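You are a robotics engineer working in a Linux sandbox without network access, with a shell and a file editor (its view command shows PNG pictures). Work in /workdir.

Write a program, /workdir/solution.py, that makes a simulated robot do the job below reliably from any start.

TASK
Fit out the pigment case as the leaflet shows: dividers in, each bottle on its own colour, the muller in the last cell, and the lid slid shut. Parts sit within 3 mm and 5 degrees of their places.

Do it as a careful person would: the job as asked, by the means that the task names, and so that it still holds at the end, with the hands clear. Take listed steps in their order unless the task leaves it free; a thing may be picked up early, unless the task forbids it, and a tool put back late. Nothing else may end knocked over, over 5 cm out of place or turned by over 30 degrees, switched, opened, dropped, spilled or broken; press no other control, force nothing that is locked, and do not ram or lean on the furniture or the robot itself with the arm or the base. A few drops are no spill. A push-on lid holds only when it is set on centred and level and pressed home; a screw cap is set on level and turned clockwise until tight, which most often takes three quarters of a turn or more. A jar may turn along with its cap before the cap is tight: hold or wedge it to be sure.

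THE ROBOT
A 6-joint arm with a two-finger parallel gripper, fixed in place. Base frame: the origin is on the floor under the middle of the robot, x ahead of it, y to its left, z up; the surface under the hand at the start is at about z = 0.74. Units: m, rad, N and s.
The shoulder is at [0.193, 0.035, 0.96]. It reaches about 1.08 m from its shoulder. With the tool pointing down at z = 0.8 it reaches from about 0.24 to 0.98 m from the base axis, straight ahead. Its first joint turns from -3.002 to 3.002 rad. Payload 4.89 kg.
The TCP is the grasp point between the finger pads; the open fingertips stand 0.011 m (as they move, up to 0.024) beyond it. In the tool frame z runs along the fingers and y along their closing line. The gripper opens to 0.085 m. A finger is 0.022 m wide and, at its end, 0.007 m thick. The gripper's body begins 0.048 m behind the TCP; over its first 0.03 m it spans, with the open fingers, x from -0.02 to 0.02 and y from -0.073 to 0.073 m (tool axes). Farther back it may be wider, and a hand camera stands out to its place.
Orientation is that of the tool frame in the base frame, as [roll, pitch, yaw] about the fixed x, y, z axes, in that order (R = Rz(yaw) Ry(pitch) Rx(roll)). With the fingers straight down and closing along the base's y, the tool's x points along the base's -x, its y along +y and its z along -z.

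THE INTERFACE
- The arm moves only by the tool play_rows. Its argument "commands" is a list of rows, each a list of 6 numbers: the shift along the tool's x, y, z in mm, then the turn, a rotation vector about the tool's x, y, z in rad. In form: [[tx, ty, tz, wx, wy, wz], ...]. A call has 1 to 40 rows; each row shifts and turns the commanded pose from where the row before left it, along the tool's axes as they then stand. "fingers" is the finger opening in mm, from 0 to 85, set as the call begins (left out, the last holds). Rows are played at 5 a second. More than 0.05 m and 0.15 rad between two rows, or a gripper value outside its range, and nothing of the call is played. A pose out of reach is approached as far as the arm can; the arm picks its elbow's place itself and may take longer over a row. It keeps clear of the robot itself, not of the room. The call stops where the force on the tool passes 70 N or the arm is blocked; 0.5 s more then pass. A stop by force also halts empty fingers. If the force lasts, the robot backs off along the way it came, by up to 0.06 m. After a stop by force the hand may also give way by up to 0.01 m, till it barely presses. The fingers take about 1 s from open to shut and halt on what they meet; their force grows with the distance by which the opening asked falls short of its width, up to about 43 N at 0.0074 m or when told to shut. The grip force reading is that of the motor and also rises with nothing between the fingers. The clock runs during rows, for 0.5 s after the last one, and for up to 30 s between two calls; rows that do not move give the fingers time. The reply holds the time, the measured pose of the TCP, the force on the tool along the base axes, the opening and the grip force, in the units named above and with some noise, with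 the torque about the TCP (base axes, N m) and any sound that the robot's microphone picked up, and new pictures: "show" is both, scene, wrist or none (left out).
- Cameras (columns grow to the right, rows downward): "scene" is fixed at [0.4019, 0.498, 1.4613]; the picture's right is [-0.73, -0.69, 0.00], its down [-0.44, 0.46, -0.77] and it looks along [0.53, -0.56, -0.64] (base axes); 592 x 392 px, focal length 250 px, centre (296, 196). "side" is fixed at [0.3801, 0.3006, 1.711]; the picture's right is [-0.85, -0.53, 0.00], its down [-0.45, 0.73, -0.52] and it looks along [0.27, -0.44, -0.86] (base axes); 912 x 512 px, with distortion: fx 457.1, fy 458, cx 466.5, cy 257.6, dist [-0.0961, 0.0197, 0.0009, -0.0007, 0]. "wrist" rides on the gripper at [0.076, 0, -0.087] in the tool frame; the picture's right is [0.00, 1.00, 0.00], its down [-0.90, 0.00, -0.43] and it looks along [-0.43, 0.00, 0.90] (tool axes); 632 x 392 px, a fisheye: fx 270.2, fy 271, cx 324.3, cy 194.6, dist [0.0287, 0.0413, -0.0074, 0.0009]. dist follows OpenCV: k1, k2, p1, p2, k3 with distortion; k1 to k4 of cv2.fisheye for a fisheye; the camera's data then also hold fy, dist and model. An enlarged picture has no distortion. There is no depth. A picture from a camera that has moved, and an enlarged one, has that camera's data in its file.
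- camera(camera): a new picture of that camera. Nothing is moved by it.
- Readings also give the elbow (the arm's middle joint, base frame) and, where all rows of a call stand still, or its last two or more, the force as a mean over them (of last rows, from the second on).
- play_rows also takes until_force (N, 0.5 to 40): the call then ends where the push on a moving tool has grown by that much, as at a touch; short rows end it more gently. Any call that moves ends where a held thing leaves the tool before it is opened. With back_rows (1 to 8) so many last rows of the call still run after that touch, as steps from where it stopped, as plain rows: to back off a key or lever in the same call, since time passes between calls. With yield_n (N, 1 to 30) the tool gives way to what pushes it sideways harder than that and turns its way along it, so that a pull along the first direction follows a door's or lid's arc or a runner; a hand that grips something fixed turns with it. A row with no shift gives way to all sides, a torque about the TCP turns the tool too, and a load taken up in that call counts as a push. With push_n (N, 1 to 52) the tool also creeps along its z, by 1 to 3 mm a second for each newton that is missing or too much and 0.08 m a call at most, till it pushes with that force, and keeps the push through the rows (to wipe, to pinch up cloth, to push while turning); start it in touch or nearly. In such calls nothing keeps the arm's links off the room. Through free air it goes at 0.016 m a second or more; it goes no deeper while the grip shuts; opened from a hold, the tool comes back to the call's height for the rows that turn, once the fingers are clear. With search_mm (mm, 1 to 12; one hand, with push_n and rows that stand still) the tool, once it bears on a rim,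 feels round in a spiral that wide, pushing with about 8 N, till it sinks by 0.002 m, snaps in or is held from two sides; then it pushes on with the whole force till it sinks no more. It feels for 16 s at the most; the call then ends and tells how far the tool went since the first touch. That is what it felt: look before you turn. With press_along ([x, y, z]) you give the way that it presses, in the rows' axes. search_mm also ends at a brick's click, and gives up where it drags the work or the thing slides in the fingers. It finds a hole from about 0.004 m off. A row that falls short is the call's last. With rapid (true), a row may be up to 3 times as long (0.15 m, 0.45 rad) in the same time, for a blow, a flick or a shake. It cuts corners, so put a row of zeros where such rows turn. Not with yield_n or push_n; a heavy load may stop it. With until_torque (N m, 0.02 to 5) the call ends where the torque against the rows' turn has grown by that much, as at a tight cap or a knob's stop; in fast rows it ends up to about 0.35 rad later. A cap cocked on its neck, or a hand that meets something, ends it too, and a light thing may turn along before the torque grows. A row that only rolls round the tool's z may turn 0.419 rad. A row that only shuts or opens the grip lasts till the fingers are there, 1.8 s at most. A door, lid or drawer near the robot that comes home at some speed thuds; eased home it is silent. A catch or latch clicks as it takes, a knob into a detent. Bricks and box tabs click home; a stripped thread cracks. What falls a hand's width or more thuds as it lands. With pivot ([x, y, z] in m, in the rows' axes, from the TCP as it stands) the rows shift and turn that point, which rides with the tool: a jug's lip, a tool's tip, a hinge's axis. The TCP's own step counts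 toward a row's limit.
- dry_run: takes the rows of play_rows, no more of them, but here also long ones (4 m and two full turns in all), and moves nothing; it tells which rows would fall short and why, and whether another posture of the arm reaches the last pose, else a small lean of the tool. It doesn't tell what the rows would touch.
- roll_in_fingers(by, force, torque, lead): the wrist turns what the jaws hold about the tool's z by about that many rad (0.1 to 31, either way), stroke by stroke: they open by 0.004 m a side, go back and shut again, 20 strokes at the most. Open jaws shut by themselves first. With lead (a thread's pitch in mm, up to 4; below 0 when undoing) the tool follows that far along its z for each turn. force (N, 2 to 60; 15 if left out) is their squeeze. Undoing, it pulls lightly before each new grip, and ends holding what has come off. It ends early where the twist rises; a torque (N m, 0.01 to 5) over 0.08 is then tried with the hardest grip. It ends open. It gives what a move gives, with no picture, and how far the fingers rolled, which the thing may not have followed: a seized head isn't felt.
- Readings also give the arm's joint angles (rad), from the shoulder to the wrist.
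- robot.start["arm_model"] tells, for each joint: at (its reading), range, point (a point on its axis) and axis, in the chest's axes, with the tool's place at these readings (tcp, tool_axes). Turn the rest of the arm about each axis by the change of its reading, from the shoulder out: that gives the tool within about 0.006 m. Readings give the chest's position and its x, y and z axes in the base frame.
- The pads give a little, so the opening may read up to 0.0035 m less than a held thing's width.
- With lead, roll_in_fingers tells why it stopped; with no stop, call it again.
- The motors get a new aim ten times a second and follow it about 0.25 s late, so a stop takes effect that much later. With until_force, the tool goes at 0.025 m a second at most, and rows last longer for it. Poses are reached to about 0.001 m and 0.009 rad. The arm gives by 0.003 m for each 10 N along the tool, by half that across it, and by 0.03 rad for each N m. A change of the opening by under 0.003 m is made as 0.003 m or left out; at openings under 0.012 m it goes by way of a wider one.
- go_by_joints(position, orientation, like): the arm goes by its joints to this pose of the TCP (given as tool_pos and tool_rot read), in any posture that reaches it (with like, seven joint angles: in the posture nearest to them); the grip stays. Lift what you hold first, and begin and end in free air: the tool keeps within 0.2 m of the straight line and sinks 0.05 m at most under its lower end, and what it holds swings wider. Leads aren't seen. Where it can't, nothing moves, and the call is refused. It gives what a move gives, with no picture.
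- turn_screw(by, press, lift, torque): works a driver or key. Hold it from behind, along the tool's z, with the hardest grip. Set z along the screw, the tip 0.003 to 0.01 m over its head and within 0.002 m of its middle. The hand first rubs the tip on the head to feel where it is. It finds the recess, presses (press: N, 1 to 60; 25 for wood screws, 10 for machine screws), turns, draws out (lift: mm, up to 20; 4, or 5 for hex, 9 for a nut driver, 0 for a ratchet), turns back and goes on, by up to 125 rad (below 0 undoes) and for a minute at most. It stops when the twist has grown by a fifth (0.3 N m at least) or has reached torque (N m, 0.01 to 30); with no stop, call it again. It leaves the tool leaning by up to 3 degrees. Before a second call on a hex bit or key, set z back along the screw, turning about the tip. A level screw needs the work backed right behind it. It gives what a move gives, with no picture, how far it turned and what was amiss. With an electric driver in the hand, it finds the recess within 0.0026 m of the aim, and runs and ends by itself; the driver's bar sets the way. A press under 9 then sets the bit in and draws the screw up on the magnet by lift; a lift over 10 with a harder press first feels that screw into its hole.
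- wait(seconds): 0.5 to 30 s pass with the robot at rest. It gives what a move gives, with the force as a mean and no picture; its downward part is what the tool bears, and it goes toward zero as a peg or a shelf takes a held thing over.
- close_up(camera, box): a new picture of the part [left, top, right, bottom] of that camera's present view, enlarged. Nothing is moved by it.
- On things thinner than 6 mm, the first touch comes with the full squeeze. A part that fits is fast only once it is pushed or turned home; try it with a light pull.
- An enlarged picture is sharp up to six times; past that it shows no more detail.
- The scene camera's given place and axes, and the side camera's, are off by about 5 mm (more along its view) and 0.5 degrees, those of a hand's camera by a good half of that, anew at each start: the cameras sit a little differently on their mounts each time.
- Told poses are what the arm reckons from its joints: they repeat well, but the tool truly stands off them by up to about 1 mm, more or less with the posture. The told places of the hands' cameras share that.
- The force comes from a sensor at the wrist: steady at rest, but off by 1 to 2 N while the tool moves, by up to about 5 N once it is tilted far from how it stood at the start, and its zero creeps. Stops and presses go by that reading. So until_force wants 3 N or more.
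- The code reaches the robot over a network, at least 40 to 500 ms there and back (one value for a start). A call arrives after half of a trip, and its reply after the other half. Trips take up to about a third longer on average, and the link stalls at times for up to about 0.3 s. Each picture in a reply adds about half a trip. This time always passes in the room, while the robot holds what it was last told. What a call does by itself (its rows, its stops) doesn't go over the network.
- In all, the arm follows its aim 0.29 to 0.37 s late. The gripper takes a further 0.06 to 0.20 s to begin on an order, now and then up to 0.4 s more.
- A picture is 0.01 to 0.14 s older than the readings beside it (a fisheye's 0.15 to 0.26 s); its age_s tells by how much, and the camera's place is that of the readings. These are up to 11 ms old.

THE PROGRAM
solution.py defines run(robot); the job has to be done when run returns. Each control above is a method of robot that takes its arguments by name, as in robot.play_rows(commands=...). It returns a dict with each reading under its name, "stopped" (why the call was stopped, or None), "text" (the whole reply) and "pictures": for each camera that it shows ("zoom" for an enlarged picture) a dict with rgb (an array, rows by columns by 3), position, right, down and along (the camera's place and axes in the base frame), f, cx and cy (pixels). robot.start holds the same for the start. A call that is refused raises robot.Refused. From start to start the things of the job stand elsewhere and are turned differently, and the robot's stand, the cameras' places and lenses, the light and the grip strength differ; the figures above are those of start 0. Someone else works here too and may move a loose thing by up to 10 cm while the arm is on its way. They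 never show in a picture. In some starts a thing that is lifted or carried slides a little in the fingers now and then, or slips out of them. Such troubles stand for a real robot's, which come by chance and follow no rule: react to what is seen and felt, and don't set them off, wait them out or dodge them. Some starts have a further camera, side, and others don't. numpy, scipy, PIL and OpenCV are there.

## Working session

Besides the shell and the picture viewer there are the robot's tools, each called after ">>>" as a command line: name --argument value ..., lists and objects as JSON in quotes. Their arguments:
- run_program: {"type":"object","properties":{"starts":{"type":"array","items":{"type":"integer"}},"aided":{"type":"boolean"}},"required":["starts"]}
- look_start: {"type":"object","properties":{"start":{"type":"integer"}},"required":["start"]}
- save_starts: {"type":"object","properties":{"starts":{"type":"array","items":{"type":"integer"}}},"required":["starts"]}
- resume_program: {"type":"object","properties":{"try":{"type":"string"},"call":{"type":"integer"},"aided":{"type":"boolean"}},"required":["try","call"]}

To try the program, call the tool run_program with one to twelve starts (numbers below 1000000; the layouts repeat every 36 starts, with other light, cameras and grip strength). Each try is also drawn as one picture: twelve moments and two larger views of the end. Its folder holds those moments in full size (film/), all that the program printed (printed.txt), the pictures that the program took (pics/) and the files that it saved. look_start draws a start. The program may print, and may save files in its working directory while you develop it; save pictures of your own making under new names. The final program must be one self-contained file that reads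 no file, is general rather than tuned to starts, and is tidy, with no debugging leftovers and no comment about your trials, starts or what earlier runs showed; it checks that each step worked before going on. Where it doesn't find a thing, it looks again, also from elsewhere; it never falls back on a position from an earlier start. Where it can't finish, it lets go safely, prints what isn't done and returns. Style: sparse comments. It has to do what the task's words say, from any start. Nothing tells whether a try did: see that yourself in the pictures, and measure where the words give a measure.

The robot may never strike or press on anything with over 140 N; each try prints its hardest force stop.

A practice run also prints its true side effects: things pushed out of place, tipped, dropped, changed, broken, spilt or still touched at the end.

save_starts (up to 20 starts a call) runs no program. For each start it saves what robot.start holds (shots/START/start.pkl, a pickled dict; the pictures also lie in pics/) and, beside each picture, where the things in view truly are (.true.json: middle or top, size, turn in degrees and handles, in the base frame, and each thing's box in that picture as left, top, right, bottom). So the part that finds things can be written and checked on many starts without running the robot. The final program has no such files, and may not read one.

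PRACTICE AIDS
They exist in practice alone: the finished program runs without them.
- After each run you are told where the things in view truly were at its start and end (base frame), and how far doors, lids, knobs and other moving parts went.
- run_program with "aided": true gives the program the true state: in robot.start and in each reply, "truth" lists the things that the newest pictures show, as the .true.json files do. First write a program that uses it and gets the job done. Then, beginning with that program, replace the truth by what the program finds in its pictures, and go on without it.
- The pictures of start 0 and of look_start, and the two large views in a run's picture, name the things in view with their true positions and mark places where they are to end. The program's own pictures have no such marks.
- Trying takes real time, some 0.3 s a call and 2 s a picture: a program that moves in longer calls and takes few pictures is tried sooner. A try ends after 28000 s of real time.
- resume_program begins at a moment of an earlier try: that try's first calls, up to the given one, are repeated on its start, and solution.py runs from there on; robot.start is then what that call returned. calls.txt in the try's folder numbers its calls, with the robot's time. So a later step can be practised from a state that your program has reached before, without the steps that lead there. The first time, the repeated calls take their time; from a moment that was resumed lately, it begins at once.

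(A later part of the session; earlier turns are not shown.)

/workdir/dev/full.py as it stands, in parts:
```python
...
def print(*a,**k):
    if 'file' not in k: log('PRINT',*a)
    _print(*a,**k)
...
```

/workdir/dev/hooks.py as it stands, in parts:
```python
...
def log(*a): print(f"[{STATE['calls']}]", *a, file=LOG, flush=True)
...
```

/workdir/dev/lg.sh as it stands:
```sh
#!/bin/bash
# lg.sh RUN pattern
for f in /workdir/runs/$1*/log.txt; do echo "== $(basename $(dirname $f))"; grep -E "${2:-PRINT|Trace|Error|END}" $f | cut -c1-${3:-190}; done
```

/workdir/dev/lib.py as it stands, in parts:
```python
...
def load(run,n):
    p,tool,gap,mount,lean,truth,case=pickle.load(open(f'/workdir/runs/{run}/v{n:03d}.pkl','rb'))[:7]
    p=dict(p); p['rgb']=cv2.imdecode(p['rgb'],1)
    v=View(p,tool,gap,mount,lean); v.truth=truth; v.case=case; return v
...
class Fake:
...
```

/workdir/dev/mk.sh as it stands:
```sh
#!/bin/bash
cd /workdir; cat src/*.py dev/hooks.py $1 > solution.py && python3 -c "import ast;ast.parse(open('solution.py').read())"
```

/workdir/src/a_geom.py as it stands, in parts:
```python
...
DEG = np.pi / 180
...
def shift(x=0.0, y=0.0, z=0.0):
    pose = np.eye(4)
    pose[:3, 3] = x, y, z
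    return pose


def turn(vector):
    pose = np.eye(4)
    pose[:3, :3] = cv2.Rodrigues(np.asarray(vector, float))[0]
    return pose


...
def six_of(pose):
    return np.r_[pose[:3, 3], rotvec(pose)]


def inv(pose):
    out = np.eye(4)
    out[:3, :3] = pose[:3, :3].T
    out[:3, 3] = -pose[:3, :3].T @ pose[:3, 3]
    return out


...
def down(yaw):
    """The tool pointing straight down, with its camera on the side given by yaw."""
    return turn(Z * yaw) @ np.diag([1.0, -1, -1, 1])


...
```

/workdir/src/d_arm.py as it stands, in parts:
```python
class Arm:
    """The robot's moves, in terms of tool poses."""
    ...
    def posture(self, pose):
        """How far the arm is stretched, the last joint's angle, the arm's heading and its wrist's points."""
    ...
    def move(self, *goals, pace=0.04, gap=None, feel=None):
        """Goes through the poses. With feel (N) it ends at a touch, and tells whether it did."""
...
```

>>> run_program --starts '[38,50,77,83]' --aided true

```text
start 38: the program ran to its end; ended at 1106 s after 484 calls; force stops 0; side effects: none; picture: runs/021_start38/film.png
truly, at the start (base frame, m): long divider middle [0.704, -0.27, 0.772], turned -90.0 degrees; short divider middle [0.929, -0.615, 0.772], turned -90.0 degrees; short divider middle [0.879, -0.615, 0.772], turned -90.0 degrees; short divider middle [0.829, -0.615, 0.772], turned -90.0 degrees; ultramarine bottle middle [0.636, -0.313, 0.771], turned 102.0 degrees; malachite bottle middle [0.733, -0.094, 0.778], turned -77.0 degrees; yellow ochre bottle middle [0.608, -0.14, 0.761], turned 87.0 degrees; cinnabar bottle middle [0.642, 0.117, 0.771], turned 73.0 degrees; vine black bottle middle [0.924, 0.093, 0.778], turned 152.0 degrees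; chalk white bottle middle [0.766, 0.092, 0.778], turned 110.0 degrees; violet earth bottle middle [0.954, -0.024, 0.778], turned 104.0 degrees; stone muller middle [0.845, 0.051, 0.778], turned 111.0 degrees; sliding lid middle [0.729, -0.56, 0.773], turned -90.0 degrees; pigment case work board middle [0.809, -0.3, 0.752], turned -90.0 degrees; pigment case middle [0.849, -0.27, 0.79], turned -90.0 degrees
truly, at the end (base frame, m): long divider middle [0.849, -0.27, 0.777], turned -90.0 degrees; short divider middle [0.85, -0.322, 0.777], turned 180.0 degrees; short divider middle [0.849, -0.27, 0.777], turned 0.0 degrees; short divider middle [0.849, -0.217, 0.777], turned 180.0 degrees; ultramarine bottle middle [0.875, -0.191, 0.786], turned -17.0 degrees; malachite bottle middle [0.876, -0.243, 0.786], turned -63.0 degrees; yellow ochre bottle middle [0.608, -0.14, 0.761], turned 87.0 degrees; cinnabar bottle middle [0.642, 0.117, 0.771], turned 73.0 degrees; vine black bottle middle [0.924, 0.093, 0.778], turned 152.0 degrees; chalk white bottle middle [0.766, 0.092, 0.778], turned 110.0 degrees; violet earth bottle middle [0.954, -0.024, 0.778], turned 104.0 degrees; stone muller middle [0.845, 0.051, 0.778], turned 111.0 degrees; sliding lid middle [0.729, -0.56, 0.773], turned -90.0 degrees; pigment case work board middle [0.809, -0.3, 0.752], turned -90.0 degrees; pigment case middle [0.849, -0.27, 0.79], turned -90.0 degrees
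long divider: stopped in row 6: the held thing left the tool; the commanded pose is now the measured one
short divider: it has slid too far in the fingers
short divider: it does not go in
yellow ochre: a move fell short
yellow ochre: a move fell short
yellow ochre: a move fell short
yellow ochre: a move fell short
yellow ochre: a move fell short
yellow ochre: a move fell short
yellow ochre: a move fell short
yellow ochre: a move fell short
yellow ochre: a move fell short
yellow ochre: a move fell short
yellow ochre: a move fell short
yellow ochre: a move fell short
yellow ochre: a move fell short
yellow ochre: a move fell short
Stopped: the yellow ochre cannot be fitted.
Not done: yellow ochre, cinnabar, vine black, chalk white, violet earth, muller, lid

start 50: the program ran to its end; ended at 943 s after 402 calls; force stops 0; side effects: none; picture: runs/021_start50/film.png
truly, at the start (base frame, m): long divider middle [0.704, -0.27, 0.772], turned -90.0 degrees; short divider middle [0.929, -0.615, 0.772], turned -90.0 degrees; short divider middle [0.879, -0.615, 0.772], turned -90.0 degrees; short divider middle [0.829, -0.615, 0.772], turned -90.0 degrees; ultramarine bottle middle [0.686, -0.094, 0.778], turned 155.0 degrees; malachite bottle middle [0.807, 0.089, 0.778], turned -178.0 degrees; yellow ochre bottle middle [0.609, 0.072, 0.761], turned 93.0 degrees; cinnabar bottle middle [0.596, -0.179, 0.76], turned -98.0 degrees; vine black bottle middle [0.881, 0.042, 0.778], turned 163.0 degrees; chalk white bottle middle [0.77, -0.092, 0.778], turned 37.0 degrees; violet earth bottle middle [0.882, -0.03, 0.778], turned 98.0 degrees; stone muller middle [0.782, -0.018, 0.778], turned -113.0 degrees; sliding lid middle [0.729, -0.56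, 0.773], turned -90.0 degrees
truly, at the end (base frame, m): long divider middle [0.849, -0.269, 0.777], turned -90.0 degrees; short divider middle [0.849, -0.322, 0.777], turned 0.0 degrees; short divider middle [0.849, -0.269, 0.777], turned -180.0 degrees; short divider middle [0.849, -0.216, 0.777], turned 180.0 degrees; ultramarine bottle middle [0.875, -0.19, 0.786], turned -136.0 degrees; malachite bottle middle [0.876, -0.243, 0.786], turned -173.0 degrees; yellow ochre bottle middle [0.876, -0.295, 0.786], turned -153.0 degrees; cinnabar bottle middle [0.876, -0.35, 0.786], turned 167.0 degrees; vine black bottle middle [0.822, -0.19, 0.786], turned 130.0 degrees; chalk white bottle middle [0.823, -0.243, 0.786], turned 59.0 degrees; violet earth bottle middle [0.823, -0.296, 0.786], turned 111.0 degrees; stone muller middle [0.824, -0.349, 0.786], turned -52.0 degrees; sliding lid middle [0.85, -0.273, 0.829], turned -90.0 degrees; pigment case middle [0.849, -0.27, 0.79], turned -90.0 degrees; pigment case leaflet middle [1.069, -0.3, 0.873], turned -90.0 degrees; pigment case work board middle [0.809, -0.3, 0.752], turned -90.0 degrees
The case is fitted out and shut.

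start 77: the program ran to its end; ended at 993 s after 407 calls; force stops 0; side effects: none; picture: runs/021_start77/film.png
truly, at the start (base frame, m): long divider middle [0.654, -0.22, 0.772], turned -90.0 degrees; short divider middle [0.879, -0.565, 0.772], turned -90.0 degrees; short divider middle [0.829, -0.565, 0.772], turned -90.0 degrees; short divider middle [0.779, -0.565, 0.772], turned -90.0 degrees; ultramarine bottle middle [0.557, 0.02, 0.761], turned -88.0 degrees; malachite bottle middle [0.869, 0.211, 0.76], turned -7.0 degrees; yellow ochre bottle middle [0.793, 0.103, 0.778], turned 131.0 degrees; cinnabar bottle middle [0.556, -0.127, 0.76], turned 103.0 degrees; vine black bottle middle [0.774, -0.043, 0.778], turned -134.0 degrees; chalk white bottle middle [0.553, -0.046, 0.76], turned 123.0 degrees; violet earth bottle middle [0.908, 0.037, 0.778], turned -150.0 degrees; stone muller middle [0.611, 0.137, 0.778], turned -45.0 degrees; sliding lid middle [0.679, -0.51, 0.773], turned -90.0 degrees
truly, at the end (base frame, m): long divider middle [0.8, -0.22, 0.777], turned -90.0 degrees; short divider middle [0.8, -0.273, 0.777], turned -180.0 degrees; short divider middle [0.8, -0.221, 0.777], turned -180.0 degrees; short divider middle [0.8, -0.167, 0.777], turned 180.0 degrees; ultramarine bottle middle [0.826, -0.14, 0.786], turned 114.0 degrees; malachite bottle middle [0.825, -0.193, 0.786], turned -63.0 degrees; yellow ochre bottle middle [0.826, -0.246, 0.786], turned 134.0 degrees; cinnabar bottle middle [0.827, -0.299, 0.786], turned -63.0 degrees; vine black bottle middle [0.774, -0.141, 0.786], turned 161.0 degrees; chalk white bottle middle [0.773, -0.194, 0.786], turned -77.0 degrees; violet earth bottle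 middle [0.773, -0.246, 0.786], turned -137.0 degrees; stone muller middle [0.774, -0.3, 0.786], turned 5.0 degrees; sliding lid middle [0.8, -0.223, 0.829], turned -90.0 degrees; pigment case middle [0.8, -0.22, 0.79], turned -90.0 degrees; pigment case leaflet middle [1.019, -0.25, 0.873], turned -90.0 degrees; pigment case work board middle [0.759, -0.25, 0.752], turned -90.0 degrees
The case is fitted out and shut.

start 83: the program ran to its end; ended at 691 s after 296 calls; force stops 0; side effects: none; picture: runs/021_start83/film.png
truly, at the start (base frame, m): long divider middle [0.413, -0.512, 0.772], turned -135.0 degrees; short divider middle [0.328, -0.915, 0.772], turned -135.0 degrees; short divider middle [0.293, -0.88, 0.772], turned -135.0 degrees; short divider middle [0.257, -0.844, 0.772], turned -135.0 degrees; ultramarine bottle middle [0.527, -0.373, 0.778], turned 69.0 degrees; malachite bottle middle [0.676, -0.322, 0.778], turned 128.0 degrees; yellow ochre bottle middle [0.745, -0.392, 0.778], turned 133.0 degrees; cinnabar bottle middle [0.6, -0.479, 0.778], turned -152.0 degrees; vine black bottle middle [0.809, -0.433, 0.778], turned 179.0 degrees; chalk white bottle middle [0.627, -0.278, 0.778], turned 30.0 degrees; violet earth bottle middle [0.738, -0.477, 0.778], turned -135.0 degrees; stone muller middle [0.675, -0.413, 0.778], turned -135.0 degrees; sliding lid middle [0.226, -0.735, 0.773], turned -135.0 degrees
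truly, at the end (base frame, m): long divider middle [0.516, -0.615, 0.777], turned -135.0 degrees; short divider middle [0.478, -0.652, 0.777], turned 135.0 degrees; short divider middle [0.516, -0.615, 0.777], turned 135.0 degrees; short divider middle [0.554, -0.578, 0.777], turned -45.0 degrees; ultramarine bottle middle [0.591, -0.577, 0.786], turned 131.0 degrees; malachite bottle middle [0.553, -0.615, 0.786], turned 119.0 degrees; yellow ochre bottle middle [0.516, -0.652, 0.786], turned 128.0 degrees; cinnabar bottle middle [0.478, -0.689, 0.786], turned -143.0 degrees; vine black bottle middle [0.553, -0.54, 0.786], turned -178.0 degrees; chalk white bottle middle [0.516, -0.577, 0.786], turned 18.0 degrees; violet earth bottle middle [0.478, -0.615, 0.786], turned -143.0 degrees; stone muller middle [0.441, -0.652, 0.786], turned -88.0 degrees; sliding lid middle [0.513, -0.617, 0.829], turned -135.0 degrees; pigment case middle [0.516, -0.615, 0.79], turned -135.0 degrees; pigment case leaflet middle [0.65, -0.791, 0.873], turned -135.0 degrees; pigment case work board middle [0.466, -0.607, 0.752], turned -135.0 degrees
The case is fitted out and shut.
```

```bash
cd /workdir; dev/lg.sh 021 'PRINT|END|Trace' 150 | uniq -f2 ; grep -E "PLAN|SIGHT|PRINT|FIND" runs/021_start38/log.txt | cut -c1-230 | head -75 | tail -64; grep -B4 -m1 "PRINT yellow ochre: a move" runs/021_start38/log.txt | cut -c1-600
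```

```text
== 021_start38
[84] PRINT long divider: stopped in row 6: the held thing left the tool; the commanded pose is now the measured one
[168] PRINT short divider: it has slid too far in the fingers
[287] PRINT short divider: it does not go in
[353] PRINT yellow ochre: a move fell short
[484] PRINT Stopped: the yellow ochre cannot be fitted.
[484] PRINT Not done: yellow ochre, cinnabar, vine black, chalk white, violet earth, muller, lid
[484] END cpu 102.154723705
== 021_start50
[402] PRINT The case is fitted out and shut.
[402] END cpu 74.142854474
== 021_start77
[407] PRINT The case is fitted out and shut.
[407] END cpu 79.012817611
== 021_start83
[296] PRINT The case is fitted out and shut.
[296] END cpu 61.187006209
[91] FIND long divider at [   2.4 -144.5   10.6] tilt 1.9 ERR [ 0.4  0.3 -1.4] ttilt 0 1.5s
[91] PLAN long divider w 0.005 cost 0.0 rel tilt 0 pick tilt 2 to [0. 0. 0.] 0 0.6s
[99] SIGHT long divider slid [-0.4 -0.3 -0.2  0.1  0.2  2.2] case [0.1 0.1 0.3] [0.82, 0.84, 0.84, 0.88] true [26.4 -0.  27.4] at [-0.1 -0.3 99.5] tilt 0.1 ERR [-0.2 -0.5 -1.5] ttilt 0
[115] FIND short divider at [344.8 -19.6  12. ] tilt 0.0 ERR [-0.   0.7 -0. ] ttilt 0 1.2s
[115] PLAN short divider w 0.005 cost 2.5 rel tilt 15 pick tilt 15 to [   0. -145.   -5.] 0 0.5s
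[125] SIGHT short divider slid [  2.1   0.    0.8  -0.5 -64.   -0.3] case [0. 0. 0.] [0.8, 0.95, 0.95, 0.94] true [39.6  0.2 42.7] at [   0.5 -145.1   33. ] tilt 3.6 ERR [-0.1  0.2 -0.9] ttilt 4
[135] FIND short divider at [   0.3 -146.    12. ] tilt 0.0 ERR [0.  0.3 0. ] ttilt 0 1.0s
[135] PLAN short divider w 0.005 cost 0.0 rel tilt 0 pick tilt 0 to [-53.   0.   0.] 0 0.7s
[144] SIGHT short divider slid [0.1 0.2 0.2 1.7 1.5 0.6] case [-0.2 -0.2 -0.8] [0.91, 0.91, 0.9, 0.98] true [21.4  0.4 28.4] at [-53.1   0.4  98.5] tilt 0.3 ERR [-0.7 -0.3 -0.4] ttilt 0
[158] FIND short divider at [344.9  30.8  11.9] tilt 0.0 ERR [-0.1  0.7 -0. ] ttilt 0 1.4s
[158] PLAN short divider w 0.005 cost 5.0 rel tilt 40 pick tilt 40 to [   0. -145.   -5.] 0 0.2s
[168] SIGHT short divider slid [  0.5  -0.3   0.6 -11.8  -9.8  -7.9] case [0. 0. 0.] [0.92, 0.86, 0.92, 0.92] true [29.7  0.4 55.3] at [  -0.6 -145.1   36.2] tilt 0.8 ERR [-0.3  0.5 -0.7] ttilt 0
[168] PRINT short divider: it has slid too far in the fingers
[173] SIGHT short divider slid [  1.    0.4   7.6  -8.7 -98.9  -1.6] case [0. 0. 0.] [0.78, 0.86, 0.89, 0.72] true [28.7 -0.3 56.8] at [   3.3 -146.1   25.2] tilt 5.7 ERR [-1.3 -3.4 -9.8] ttilt 2
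[185] FIND short divider at [  -4.6 -143.8   11.5] tilt 2.6 ERR [ 0.  -0.5 -0.4] ttilt 0 1.0s
[185] PLAN short divider w 0.005 cost 0.0 rel tilt 0 pick tilt 3 to [0. 0. 0.] 0 0.8s
[194] SIGHT short divider slid [ 0.1  0.1 -0.3  3.6  7.8  0.1] case [-0.2  0.3 -0.4] [0.94, 0.93, 0.94, 0.97] true [22.  -0.1 28.2] at [-0.3 -0.6 98.9] tilt 0.3 ERR [-0.5  0.1 -0. ] ttilt 0
[206] FIND short divider at [344.9  81.2  12.5] tilt 3.2 ERR [0.3 0.7 0.5] ttilt 0 1.6s
[206] PLAN short divider w 0.005 cost 24 rel tilt 37 pick tilt 38 to [285.  80.  -5.] 0 0.1s
[220] FIND short divider at [285.4  81.3  11.6] tilt 2.6 ERR [-0.4  0.2  0.6] ttilt 2 1.1s
[220] PLAN short divider w 0.005 cost 13 rel tilt 31 pick tilt 33 to [   0. -145.   -5.] 0 0.1s
[229] SIGHT short divider slid [ 0.2 -0.5  0.1 -3.5 -4.7  9. ] case [0. 0. 0.] [0.87, 0.87, 0.89, 0.91] true [34.1 -0.5 52.5] at [  -0.2 -144.5   35.4] tilt 0.4 ERR [-0.5  0.4  0.4] ttilt 3
[237] SIGHT short divider slid [ 0.2  0.3  0.2  3.5 -4.8 -2.1] case [0. 0. 0.] [0.85, 0.88, 0.87, 0.93] true [33.8 -0.2 52.7] at [   0.1 -144.3   29.3] tilt 0.4 ERR [-0.2  0.1  0.4] ttilt 2
[245] SIGHT short divider slid [ 0.1  0.1  0.  14.4 -1.1  4.5] case [0. 0. 0.] [0.89, 0.9, 0.9, 0.93] true [33.8  0.1 52.9] at [   0.1 -144.5   29.5] tilt 1.1 ERR [0.6 0.1 0.5] ttilt 3
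[255] SIGHT short divider slid [ 0.   0.1 -0.1  0.6 -2.8  0.9] case [0. 0. 0.] [0.85, 0.87, 0.87, 0.91] true [33.6  0.2 53.4] at [  -0.1 -144.5   29. ] tilt 0.4 ERR [0.6 0.3 1. ] ttilt 3
[265] SIGHT short divider slid [ 0.1 -0.2 -0.1 -3.2 -2.4  7.8] case [0. 0. 0.] [0.88, 0.86, 0.86, 0.94] true [33.5  0.7 52.9] at [   0.2 -146.2   29.6] tilt 0.1 ERR [ 0.9 -0.   0.6] ttilt 3
[271] SIGHT short divider slid [-0.4  0.3 -0.1  3.   7.4 -9.8] case [0. 0. 0.] [0.91, 0.91, 0.91, 0.93] true [33.9  0.3 53.1] at [   0.5 -144.4   29.9] tilt 0.3 ERR [0.7 0.7 0.9] ttilt 3
[277] SIGHT short divider slid [-0.4  0.1 -0.  -0.2  2.   0.5] case [0. 0. 0.] [0.89, 0.88, 0.88, 0.73] true [34.  -0.3 53.5] at [  -2.  -145.    29.1] tilt 0.1 ERR [0.1 1.2 1.1] ttilt 2
[283] SIGHT short divider slid [ 0.2  0.1  0.2 -1.2 -1.9  2.9] case [0. 0. 0.] [0.89, 0.89, 0.88, 0.93] true [33.8  0.2 53.6] at [   0.3 -143.8   29.2] tilt 0.2 ERR [0.3 0.9 1.2] ttilt 2
[287] PRINT short divider: it does not go in
[292] SIGHT short divider slid [-0.2 -0.   0.2 -1.1 -3.4 -3. ] case [0. 0. 0.] [0.88, 0.9, 0.9, 0.95] true [33.2 -0.3 52.7] at [  -0.7 -144.8   35.3] tilt 0.4 ERR [ 0.2 -0.1  0.3] ttilt 2
[306] FIND short divider at [  -0.6 -145.    11.9] tilt 0.0 ERR [ 0.1  0.8 -0. ] ttilt 0 0.8s
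[306] PLAN short divider w 0.005 cost 0.0 rel tilt 0 pick tilt 0 to [53.  0.  0.] 0 0.6s
[315] SIGHT short divider slid [-0.4  0.  -0.6  1.6  4.7  2.2] case [ 0.1  0.2 -0.1] [0.89, 0.88, 0.89, 0.97] true [22.1  0.4 28.4] at [53.1 -0.1 99.2] tilt 0.3 ERR [ 0.1 -0.3  0.2] ttilt 0
[321] PLAN ultramarine w 0.022 cost 1.9 rel tilt 16 pick tilt 6 to [-79.5  26.5   0. ] 0 1.9s
[329] SIGHT ultramarine slid [-0.1  0.5 -0.1 -6.3 -7.7 -1. ] case [ 0.6 -0.4  2.2] [0.8, 0.78, 0.79, 0.95] true [-0.6 -0.2 40.8] at [-79.3  27.9 108.5] tilt 0.6 ERR [-0.1 -0.6  0.5] ttilt 1
[335] PLAN malachite w 0.022 cost 0.0 rel tilt 0 pick tilt 0 to [-26.5  26.5   0. ] 0 1.3s
[343] SIGHT malachite slid [-0.2 -0.1 -0.2 -1.   3.3  0. ] case [-0.6  0.5 -2.3] [0.86, 0.88, 0.87, 0.92] true [-0.  -0.1 37. ] at [-25.7  25.6 107.8] tilt 0.4 ERR [ 0.1  0.3 -0.2] ttilt 0
[349] PLAN yellow ochre w 0.022 cost 2.7 rel tilt 32 pick tilt 59 to [26.5 26.5  0. ] 0 1.1s
[353] PRINT yellow ochre: a move fell short
[360] FIND yellow ochre at [-129.1 -241.5    2. ] tilt 90.8 ERR [0.3 0.5 1.1] ttilt 92 2.6s
[360] PLAN yellow ochre w 0.022 cost 2.7 rel tilt 32 pick tilt 59 to [26.5 26.5  0. ] 0 1.1s
[363] PRINT yellow ochre: a move fell short
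[370] FIND yellow ochre at [-129.1 -241.6    2.8] tilt 90.7 ERR [0.1 0.5 1.8] ttilt 92 2.6s
[370] PLAN yellow ochre w 0.022 cost 2.7 rel tilt 32 pick tilt 59 to [26.5 26.5  0. ] 0 1.1s
[373] PRINT yellow ochre: a move fell short
[380] FIND yellow ochre at [-129.1 -241.7    2.1] tilt 90.6 ERR [0.1 0.4 1.1] ttilt 92 2.7s
[380] PLAN yellow ochre w 0.022 cost 2.7 rel tilt 32 pick tilt 59 to [26.5 26.5  0. ] 0 1.1s
[383] PRINT yellow ochre: a move fell short
[390] FIND yellow ochre at [-129.  -241.4    2.6] tilt 91.0 ERR [0.4 0.4 1.7] ttilt 92 2.7s
[390] PLAN yellow ochre w 0.022 cost 2.7 rel tilt 32 pick tilt 59 to [26.5 26.5  0. ] 0 1.1s
[393] PRINT yellow ochre: a move fell short
[400] FIND yellow ochre at [-129.2 -241.3    2.1] tilt 90.9 ERR [0.4 0.5 1.1] ttilt 92 2.8s
[400] PLAN yellow ochre w 0.022 cost 2.7 rel tilt 32 pick tilt 59 to [26.5 26.5  0. ] 0 1.1s
[403] PRINT yellow ochre: a move fell short
[410] FIND yellow ochre at [-129.2 -241.6    2. ] tilt 90.3 ERR [0.1 0.6 1.1] ttilt 92 2.8s
[410] PLAN yellow ochre w 0.022 cost 2.7 rel tilt 32 pick tilt 58 to [26.5 26.5  0. ] 0 1.1s
[413] PRINT yellow ochre: a move fell short
[420] FIND yellow ochre at [-129.1 -241.3    1.8] tilt 90.7 ERR [0.5 0.4 0.8] ttilt 92 2.0s
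[420] PLAN yellow ochre w 0.022 cost 2.7 rel tilt 32 pick tilt 59 to [26.5 26.5  0. ] 0 0.8s
[423] PRINT yellow ochre: a move fell short
[430] FIND yellow ochre at [-129.1 -241.5    2.5] tilt 90.9 ERR [0.3 0.5 1.5] ttilt 92 2.1s
[430] PLAN yellow ochre w 0.022 cost 2.7 rel tilt 32 pick tilt 59 to [26.5 26.5  0. ] 0 0.9s
[433] PRINT yellow ochre: a move fell short
[351]    . play_rows 3 {'fingers': 40.0} [0.5523, -0.1379, 0.8697] F [0.29, 2.48, -2.93] T [-0.34, -0.28, -0.32] g 0.0408 0.1 
[352] view 114
[352]   confirm1 yellow ochre 1.39 (0.8, 0.89) at [-129.3 -241.6    1.9] tilt 90.6 ERR [0.1 0.7 0.9] ttilt 92
[353]    . play_rows 9 {'until_force': 5} [0.552, -0.1378, 0.7996] F [-0.2, 2.5, -2.6] T [-0.34, -0.31, -0.3] g 0.0405 0.0 ["out of reach, approached as far as the arm can: row 6 (row 6: the arm would meet the robot's body; short by 0.011 m and 0.0 rad)"]
[353] PRINT yellow ochre: a move fell short
```

```bash
cd /workdir && awk -F'[][]' '($2>=221 && $2<=243) || ($2>=284 && $2<=300)' runs/021_start38/log.txt | grep -v "view" | cut -c1-200
```

```text
[221]    . play_rows 25 {'fingers': 23.0} [0.9219, -0.4878, 0.8765] F [-0.27, 0.39, -1.6] T [-0.27, -0.05, -0.02] g 0.0228 0.0 
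[222]   confirm1 short divider 1.51 (0.92, 0.95) at [284.9  81.4  12. ] tilt 0.0 ERR [-0.3  0.8  1. ] ttilt 2
[223]    . play_rows 8 {'until_force': 5} [0.9224, -0.4893, 0.8166] F [-0.39, 0.78, -1.13] T [-0.18, -0.08, 0.02] g 0.0228 0.0 
[224]    . play_rows 4 {'until_force': 5} [0.9235, -0.498, 0.7995] F [-0.2, 0.62, -0.89] T [-0.15, -0.03, 0.0] g 0.0228 0.1 
[225]    . play_rows 4 {'fingers': 0.0} [0.9235, -0.4989, 0.7995] F [-0.58, 0.54, -0.95] T [-0.2, -0.1, 0.05] g 0.0053 38.6 
[225] HELD short divider [34.  -0.  51.7] true [34.  -1.  53.1]
[226]    . play_rows 6 {} [0.9224, -0.499, 0.8177] F [-0.44, 0.49, -1.77] T [-0.17, -0.08, 0.01] g 0.0053 38.3 
[227]    . play_rows 32 {} [0.7044, -0.213, 0.8231] F [-0.56, 0.64, -0.86] T [-0.11, -0.11, 0.08] g 0.0048 38.4 
[229] SIGHT short divider slid [ 0.2 -0.5  0.1 -3.5 -4.7  9. ] case [0. 0. 0.] [0.87, 0.87, 0.89, 0.91] true [34.1 -0.5 52.5] at [  -0.2 -144.5   35.4] tilt 0.4 ERR [-0.5  0.4  0.4] ttilt 3
[230]    . play_rows 3 {} [0.7034, -0.2127, 0.8174] F [-0.02, 0.79, -0.95] T [-0.16, 0.0, 0.01] g 0.0048 38.4 
[231]    . play_rows 3 {} [0.7035, -0.2129, 0.8199] F [-0.47, 0.43, -2.37] T [-0.21, -0.04, 0.0] g 0.0048 37.9 
[232]    . play_rows 3 {} [0.7035, -0.2131, 0.8169] F [-0.38, 0.45, -0.92] T [-0.15, -0.06, 0.03] g 0.0048 38.8 
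[233]    . play_rows 8 {'until_force': 4} [0.7044, -0.2133, 0.8025] F [-0.7, 0.6, -1.2] T [-0.16, -0.09, 0.05] g 0.0048 38.2 ['stopped in row 5: the force on the tool ']
[234]    . play_rows 7 {'until_force': 10} [0.7045, -0.2131, 0.8025] F [-0.5, 0.2, -0.6] T [-0.14, -0.1, 0.06] g 0.0048 38.0 ['stopped in row 3: the force on the tool ']
[235]    . play_rows 7 {} [0.7044, -0.2131, 0.8172] F [-0.13, 0.03, -2.06] T [-0.15, 0.03, -0.03] g 0.0048 38.6 
[237] SIGHT short divider slid [ 0.2  0.3  0.2  3.5 -4.8 -2.1] case [0. 0. 0.] [0.85, 0.88, 0.87, 0.93] true [33.8 -0.2 52.7] at [   0.1 -144.3   29.3] tilt 0.4 ERR [-0.2  0.1  0.4] ttilt 2
[238]    . play_rows 3 {} [0.7045, -0.213, 0.8171] F [-0.05, 0.44, -2.02] T [-0.21, -0.03, 0.0] g 0.0048 37.6 
[239]    . play_rows 3 {} [0.7033, -0.2127, 0.8204] F [-0.25, 0.57, -1.97] T [-0.21, -0.03, 0.01] g 0.0048 38.1 
[240]    . play_rows 3 {} [0.7035, -0.2129, 0.8177] F [-0.23, 0.58, -1.08] T [-0.17, -0.13, 0.07] g 0.0048 37.7 
[241]    . play_rows 8 {'until_force': 4} [0.7037, -0.2127, 0.8024] F [-0.2, 1.1, -0.6] T [-0.2, 0.01, 0.01] g 0.0048 38.0 ['stopped in row 5: the force on the tool ']
[242]    . play_rows 7 {'until_force': 10} [0.7036, -0.2127, 0.8024] F [-0.2, 0.7, -0.4] T [-0.12, 0.01, 0.01] g 0.0048 38.4 ['stopped in row 4: the force on the tool ']
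[243]    . play_rows 7 {} [0.7038, -0.2128, 0.817] F [-0.95, -0.13, -1.43] T [-0.08, -0.12, 0.07] g 0.0048 38.0 
[284]    . play_rows 3 {} [0.7025, -0.2133, 0.8171] F [0.04, 0.2, -2.09] T [-0.22, 0.01, 0.0] g 0.0048 37.9 
[285]    . play_rows 8 {'until_force': 4} [0.7026, -0.2132, 0.8121] F [-0.5, 0.7, -0.2] T [-0.1, -0.06, 0.05] g 0.0048 37.6 ['stopped in row 4: the force on the tool ']
[286]    . play_rows 10 {'until_force': 10} [0.7025, -0.213, 0.8121] F [-1.0, 0.3, -0.6] T [-0.11, -0.09, 0.07] g 0.0048 38.4 ['stopped in row 3: the force on the tool ']
[287]    . play_rows 3 {} [0.7026, -0.2131, 0.8174] F [-0.89, 0.78, -1.02] T [-0.16, -0.11, 0.05] g 0.0048 38.3 
[287] PRINT short divider: it does not go in
[288]    . wait 0 {'seconds': 0.5} [0.7026, -0.2131, 0.8174] F [-0.83, 0.91, -1.03] T [-0.2, -0.08, 0.04] g 0.0048 38.1 
[289]    . play_rows 40 {} [0.6913, -0.2938, 0.9139] F [-0.41, 2.18, -0.07] T [-0.26, -0.02, 0.01] g 0.0048 37.8 
[290]    . play_rows 18 {} [0.7039, -0.3234, 0.8235] F [-0.58, 2.07, 0.09] T [-0.27, -0.08, -0.03] g 0.0048 38.2 
[292] SIGHT short divider slid [-0.2 -0.   0.2 -1.1 -3.4 -3. ] case [0. 0. 0.] [0.88, 0.9, 0.9, 0.95] true [33.2 -0.3 52.7] at [  -0.7 -144.8   35.3] tilt 0.4 ERR [ 0.2 -0.1  0.3] ttilt 2
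[293]    . play_rows 3 {} [0.704, -0.3246, 0.8173] F [-0.49, 2.4, 0.46] T [-0.39, -0.05, -0.01] g 0.0048 37.6 
[294]    . play_rows 3 {} [0.7042, -0.3244, 0.8213] F [-0.71, 1.94, -0.18] T [-0.25, -0.06, -0.02] g 0.0048 37.9 
[295]    . play_rows 3 {} [0.7041, -0.3248, 0.8179] F [-0.65, 2.59, -0.13] T [-0.35, -0.07, -0.01] g 0.0048 37.6 
[296]    . play_rows 3 {} [0.704, -0.3247, 0.8207] F [-0.24, 2.03, -0.52] T [-0.19, -0.02, 0.0] g 0.0048 38.0 
[297]    . play_rows 3 {} [0.7041, -0.3247, 0.8179] F [-0.37, 2.89, -0.59] T [-0.33, -0.06, -0.02] g 0.0048 38.5 
[298]    . play_rows 8 {'until_force': 4} [0.7041, -0.3247, 0.8019] F [-0.8, 1.9, 1.4] T [-0.36, -0.07, -0.01] g 0.0048 38.1 ['stopped in row 6: the force on the tool ']
[299]    . play_rows 4 {'fingers': 14.0} [0.7042, -0.3246, 0.8019] F [-0.63, 1.88, 0.78] T [-0.31, -0.07, 0.0] g 0.0139 0.1 
[300]    . play_rows 5 {} [0.7042, -0.3244, 0.8222] F [-0.29, 3.28, -0.6] T [-0.37, -0.01, -0.01] g 0.0139 0.0 
```

View /workdir/runs/021_start38/film.png

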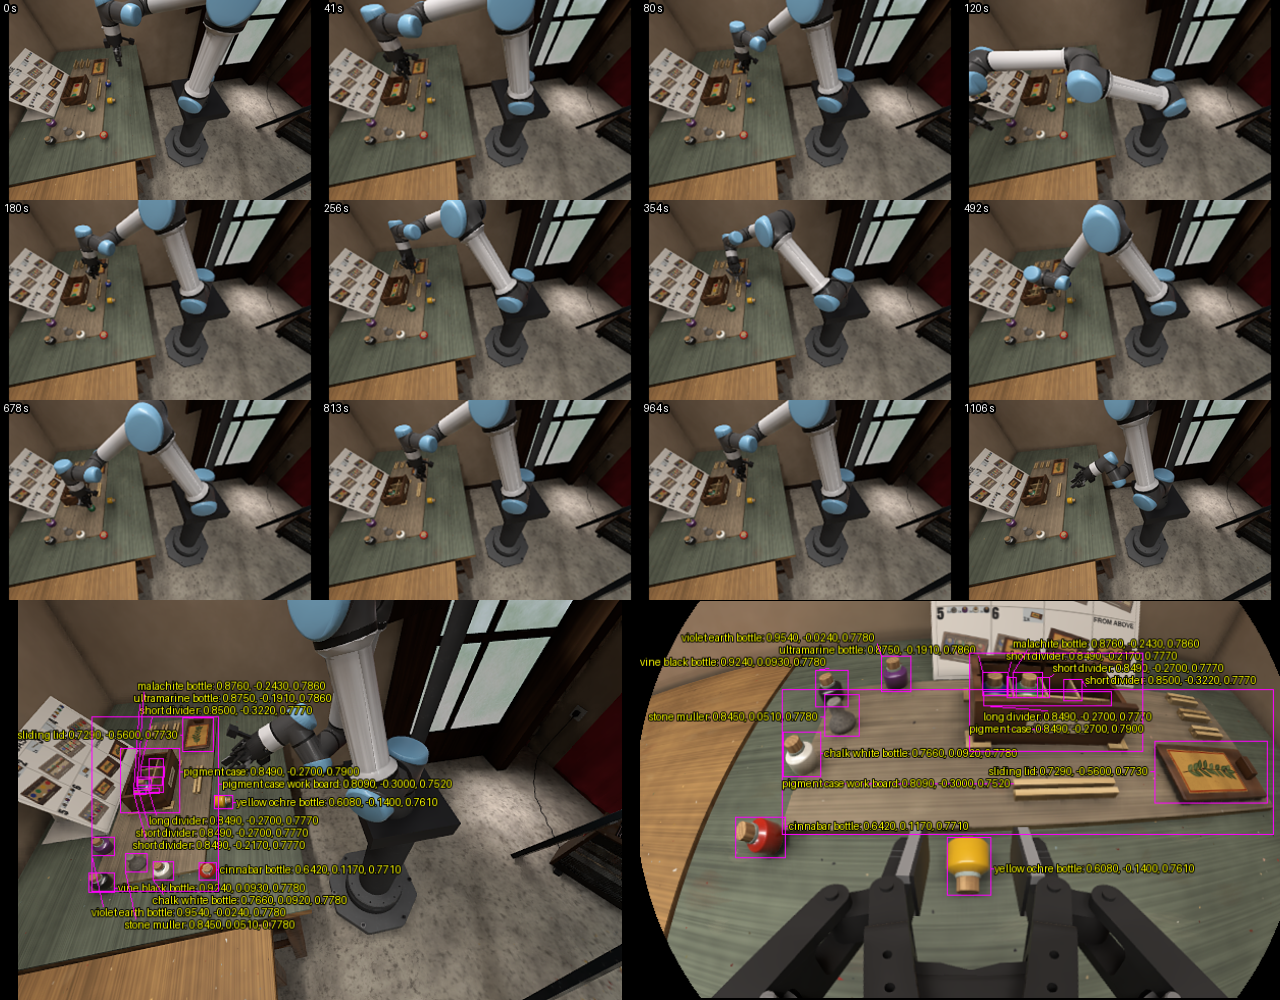

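```bash
cd /workdir && cat > dev/e6.py <<'E'
def run(robot):
    import re
    arm=Arm(robot)
    home=shift(0.65,0,1.1)@down(np.pi)
    arm.move(home)
    out=[]
    for head,z,tilt,side in itertools.product((-0.9,0,0.8),(0.77,0.86,1.0,1.15),(-20,0,25,45,60,70),(-45,0,45)):
        if head!=0 and (z>0.9 or tilt in(-20,25)): continue
        poses=[arm.aim]+[shift(*arm.base[:2],z)@turn(Z*head)@shift(r)@turn(-Y*tilt*DEG)@turn(X*side*DEG)@down(np.pi) for r in 0.62-0.012*np.arange(38)]
        rows=[(six_of(inv(a)@b)*[1000,1000,1000,1,1,1]).tolist() for a,b in itertools.pairwise(poses)]
        try: r=robot.dry_run(commands=rows)
        except robot.Refused as e: log(e); continue
        out.append((head,z,tilt,side,poses,r['text'],{k:v for k,v in r.items() if k not in('text','pictures')}))
    pickle.dump(out,open('probe.pkl','wb'))
    print(out[0][5][:600],out[0][6])
E
dev/mk.sh dev/e6.py
```

```text
(no output)
```

>>> run_program --starts '[38]' --aided true

```text
start 38: the program ran to its end; ended at 10 s after 121 calls; force stops 0; side effects: none; picture: runs/022_start38/film.png
truly, at the start (base frame, m): long divider middle [0.704, -0.27, 0.772], turned -90.0 degrees; short divider middle [0.929, -0.615, 0.772], turned -90.0 degrees; short divider middle [0.879, -0.615, 0.772], turned -90.0 degrees; short divider middle [0.829, -0.615, 0.772], turned -90.0 degrees; ultramarine bottle middle [0.636, -0.313, 0.771], turned 102.0 degrees; malachite bottle middle [0.733, -0.094, 0.778], turned -77.0 degrees; yellow ochre bottle middle [0.608, -0.14, 0.761], turned 87.0 degrees; cinnabar bottle middle [0.642, 0.117, 0.771], turned 73.0 degrees; vine black bottle middle [0.924, 0.093, 0.778], turned 152.0 degrees; chalk white bottle middle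 [0.766, 0.092, 0.778], turned 110.0 degrees; violet earth bottle middle [0.954, -0.024, 0.778], turned 104.0 degrees; stone muller middle [0.845, 0.051, 0.778], turned 111.0 degrees; sliding lid middle [0.729, -0.56, 0.773], turned -90.0 degrees; pigment case work board middle [0.809, -0.3, 0.752], turned -90.0 degrees; pigment case middle [0.849, -0.27, 0.79], turned -90.0 degrees
truly, at the end (base frame, m): long divider middle [0.704, -0.27, 0.772], turned -90.0 degrees; short divider middle [0.929, -0.615, 0.772], turned -90.0 degrees; short divider middle [0.879, -0.615, 0.772], turned -90.0 degrees; short divider middle [0.829, -0.615, 0.772], turned -90.0 degrees; ultramarine bottle middle [0.636, -0.313, 0.771], turned 102.0 degrees; malachite bottle middle [0.733, -0.094, 0.778], turned -77.0 degrees; yellow ochre bottle middle [0.608, -0.14, 0.761], turned 87.0 degrees; cinnabar bottle middle [0.642, 0.117, 0.771], turned 73.0 degrees; vine black bottle middle [0.924, 0.093, 0.778], turned 152.0 degrees; chalk white bottle middle [0.766, 0.092, 0.778], turned 110.0 degrees; violet earth bottle middle [0.954, -0.024, 0.778], turned 104.0 degrees; stone muller middle [0.845, 0.051, 0.778], turned 111.0 degrees; sliding lid middle [0.729, -0.56, 0.773], turned -90.0 degrees
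would fall short: row 34, 35, 36, 37, 38 (row 34: the arm would meet the robot's body; short by 0.008 m and 0.0 rad; no clear posture reaches the last pose from here; it does with the tool turned by [-0.157, 0.209, 0.0] rad about the base axes) {'stopped': None, 'would fall short': "row 34, 35, 36, 37, 38 (row 34: the arm would meet the robot's body; short by 0.008 m and 0.0 rad; no clear posture reaches the last pose from here; it does with the tool turned by [-0.157, 0.209, 0.0] rad about the base axes)", 'truth': [{'name': 'long divider', 'centre': [0.704, -0.27, 0.772], 'size': [0.214, 0.005, 0.034], 'yaw': -90.0, 'tilt': 0, 'foot_top_z': [0.755, 0.789]}, {'name': 'short divider', 'centre': [0.929, -0.615, 0.772], 'size': [0.108, 0.005, 0.034], 'yaw': -90.0, 'tilt': 0, 'foot_top_z': [0.755, 0.789]}, {'name': 'short divider', 'centre': [0.879, -0.615, 0.772], 'size': [0.108, 0.005, 0.034], 'yaw': -90.0, 'tilt': 0, 'foot_top_z': [0.755, 0.789]}, {'name': 'short divider', 'centre': [0.829, -0.615, 0.772], 'size': [0.108, 0.005, 0.034], 'yaw': -90.0, 'tilt': 0, 'foot_top_z': [0.755, 0.789]}, {'name': 'ultramarine bottle', 'centre': [0.636, -0.313, 0.771], 'size': [0.044, 0.044, 0.052], 'yaw': 102.0, 'tilt': 20, 'foot_top_z': [0.738, 0.805]}, {'name': 'malachite bottle', 'centre': [0.733, -0.094, 0.778], 'size': [0.044, 0.044, 0.052], 'yaw': -77.0, 'tilt': 0, 'foot_top_z': [0.752, 0.804]}, {'name': 'yellow ochre bottle', 'centre': [0.608, -0.14, 0.761], 'size': [0.044, 0.044, 0.052], 'yaw': 87.0, 'tilt': 92, 'foot_top_z': [0.731, 0.791]}, {'name': 'cinnabar bottle', 'centre': [0.642, 0.117, 0.771], 'size': [0.044, 0.044, 0.052], 'yaw': 73.0, 'tilt': 20, 'foot_top_z': [0.737, 0.805]}, {'name': 'vine black bottle', 'centre': [0.924, 0.093, 0.778], 'size': [0.044, 0.044, 0.052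], 'yaw': 152.0, 'tilt': 0, 'foot_top_z': [0.752, 0.804]}, {'name': 'chalk white bottle', 'centre': [0.766, 0.092, 0.778], 'size': [0.044, 0.044, 0.052], 'yaw': 110.0, 'tilt': 0, 'foot_top_z': [0.752, 0.804]}, {'name': 'violet earth bottle', 'centre': [0.954, -0.024, 0.778], 'size': [0.044, 0.044, 0.052], 'yaw': 104.0, 'tilt': 0, 'foot_top_z': [0.752, 0.804]}, {'name': 'stone muller', 'centre': [0.845, 0.051, 0.778], 'size': [0.044, 0.044, 0.052], 'yaw': 111.0, 'tilt': 0, 'foot_top_z': [0.752, 0.804]}, {'name': 'sliding lid', 'centre': [0.729, -0.56, 0.773], 'size': [0.222, 0.108, 0.026], 'yaw': -90.0, 'tilt': 0, 'foot_top_z': [0.76, 0.786]}]}
```

```bash
cd /workdir && python3 - <<'E'
exec(open('dev/lib.py').read())
arm=Arm(Fake(38)); print(arm.base,arm.side,arm.length,arm.link,arm.hand, Fake(38).start['arm_model']['point'])
out=pickle.load(open('runs/022_start38/probe.pkl','rb'))
R={}
for head,z,tilt,side,poses,text,_ in out:
    m=re.search(r'row (\d+): ([^;]*)',text)
    if not m: s='-'
    else:
        p=poses[int(m[1])]; st,roll,h,pts=arm.posture(p); j=turn(Z*h)[:3,:3].T@(pts[2]-arm.base); w=turn(Z*h)[:3,:3].T@(pts[0]-arm.base)
        s=f"{m[1]:>2}{m[2][-4:]} st{st*1000:3.0f} j{j[0]*1000:4.0f},{j[2]*1000:4.0f} w{w[0]*1000:4.0f}"
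    R.setdefault((head,z,tilt),[]).append(s)
for k,v in R.items(): print(k,' | '.join(v))
E
```

```text
[0.06 0.   0.96] 0.13405679000000004 0.8170028199711514 0.09996704980026028 0.24198020292938782 [[0.06, 0.0, 0.0], [0.1493, 0.1052, 0.0], [0.1493, 0.1052, 0.0], [0.0427, 0.0239, 0.424], [0.3305, -0.2203, 0.3181], [0.4127, -0.1234, 0.3181], [0.4889, -0.1883, 0.2182]]
(-0.9, 0.77, 0) 34body st149 j 149,  -3 w 248 | 31body st133 j 123,  52 w 223 | 29body st230 j 226,  44 w 303
(-0.9, 0.77, 45) 20body st251 j 213,-132 w 291 | 16body st179 j 158, -84 w 233 | 19body st217 j 216, -18 w 302
(-0.9, 0.77, 60) 18body st297 j 231,-187 w 288 |  5body st323 j 284,-154 w 337 | 17body st222 j 216, -49 w 299
(-0.9, 0.77, 70) 12body st379 j 306,-224 w 344 |  5body st345 j 281,-200 w 317 | 16body st233 j 223, -66 w 299
(-0.9, 0.86, 0) 37body st148 j 118,  89 w 216 | 36body st150 j  48, 142 w 148 | 30body st254 j 215, 135 w 292
(-0.9, 0.86, 45) 27body st139 j 134, -38 w 215 | 17body st143 j 143,   6 w 219 | 19body st228 j 216,  72 w 302
(-0.9, 0.86, 60) 22body st209 j 186, -96 w 244 | 15body st157 j 145, -61 w 202 | 17body st220 j 216,  41 w 299
(-0.9, 0.86, 70) 16body st292 j 260,-133 w 299 |  6body st289 j 267,-110 w 304 | 16body st224 j 223,  24 w 299
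(0, 0.77, -20) - | 38body st143 j 126,  67 w 221 | -
(0, 0.77, 0) 35body st139 j 139,  -3 w 237 | 31body st133 j 123,  52 w 223 | 38body st143 j 134,  51 w 206
(0, 0.77, 25) 29body st154 j 141, -62 w 237 | 22body st137 j 137,  -8 w 229 | 31body st147 j 143,  33 w 216
(0, 0.77, 45) 25body st203 j 156,-129 w 236 | 17body st166 j 143, -84 w 219 | 27body st148 j 148,   5 w 215
(0, 0.77, 60) 18body st297 j 231,-187 w 288 | 13body st232 j 175,-152 w 230 | 27body st143 j 142, -18 w 192
(0, 0.77, 70) 12body st379 j 306,-224 w 344 | 10der) st292 j 213,-200 w 251 | 27body st152 j 147, -38 w 182
(0, 0.86, -20) - | - | 38body st234 j 191, 135 w 258
(0, 0.86, 0) 37body st148 j 118,  89 w 216 | 36body st150 j  48, 142 w 148 | 35body st215 j 164, 139 w 237
(0, 0.86, 25) 29body st143 j 141,  28 w 237 | 24body st136 j 108,  83 w 201 | 32body st183 j 134, 125 w 205
(0, 0.86, 45) 27body st139 j 134, -38 w 215 | 17body st143 j 143,   6 w 219 | 29body st165 j 132,  99 w 195
(0, 0.86, 60) 22body st209 j 186, -96 w 244 | 16body st143 j 130, -61 w 187 | 28body st154 j 135,  74 w 182
(0, 0.86, 70) 16body st292 j 260,-133 w 299 | 14der) st189 j 155,-109 w 195 | 28body st149 j 139,  53 w 172
(0, 1.0, -20) - | - | 38body st335 j 191, 275 w 258
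(0, 1.0, 0) - | 38body st282 j  14, 282 w 114 | 36body st319 j 154, 280 w 227
(0, 1.0, 25) - | 33body st278 j-100, 259 w   0 | 34body st292 j 116, 268 w 185
(0, 1.0, 45) 30body st146 j 102, 105 w 185 | 26body st173 j -27, 171 w  65 | 30body st271 j 124, 241 w 185
(0, 1.0, 60) 27body st138 j 130,  47 w 192 | 17body st139 j 113,  80 w 172 | 29body st250 j 127, 215 w 172
(0, 1.0, 70) 27body st138 j 137,   9 w 182 | 16body st127 j 123,  32 w 165 | 28body st238 j 139, 193 w 172
(0, 1.15, -20) - | - | -
(0, 1.15, 0) - | - | -
(0, 1.15, 25) - | 34ture st422 j-100, 409 w   0 | -
(0, 1.15, 45) - | 28ture st375 j-100, 361 w   0 | -
(0, 1.15, 60) 37body st224 j  29, 222 w 114 | 24ture st311 j -89, 298 w  10 | 36body st378 j  83, 369 w 118
(0, 1.15, 70) 37body st185 j  35, 182 w 110 | 23ture st291 j-100, 273 w   0 | 34body st359 j  99, 345 w 124
(0.8, 0.77, 0) 35body st139 j 139,  -3 w 237 | 31body st133 j 123,  52 w 223 | 38body st143 j 134,  51 w 206
(0.8, 0.77, 45) 20body st251 j 213,-132 w 291 | 17body st166 j 143, -84 w 219 | 27body st148 j 148,   5 w 215
(0.8, 0.77, 60) 18body st297 j 231,-187 w 288 | 13body st232 j 175,-152 w 230 | 27body st143 j 142, -18 w 192
(0.8, 0.77, 70) 12body st379 j 306,-224 w 344 | 10der) st292 j 213,-200 w 251 | 28body st144 j 139, -37 w 172
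(0.8, 0.86, 0) 37body st148 j 118,  89 w 216 | 36body st150 j  48, 142 w 148 | 35body st215 j 164, 139 w 237
(0.8, 0.86, 45) 27body st139 j 134, -38 w 215 | 17body st143 j 143,   6 w 219 | 29body st165 j 132,  99 w 195
(0.8, 0.86, 60) 22body st209 j 186, -96 w 244 | 16body st143 j 130, -61 w 187 | 28body st154 j 135,  74 w 182
(0.8, 0.86, 70) 16body st292 j 260,-133 w 299 | 14der) st189 j 155,-109 w 195 | 28body st149 j 139,  53 w 172
```

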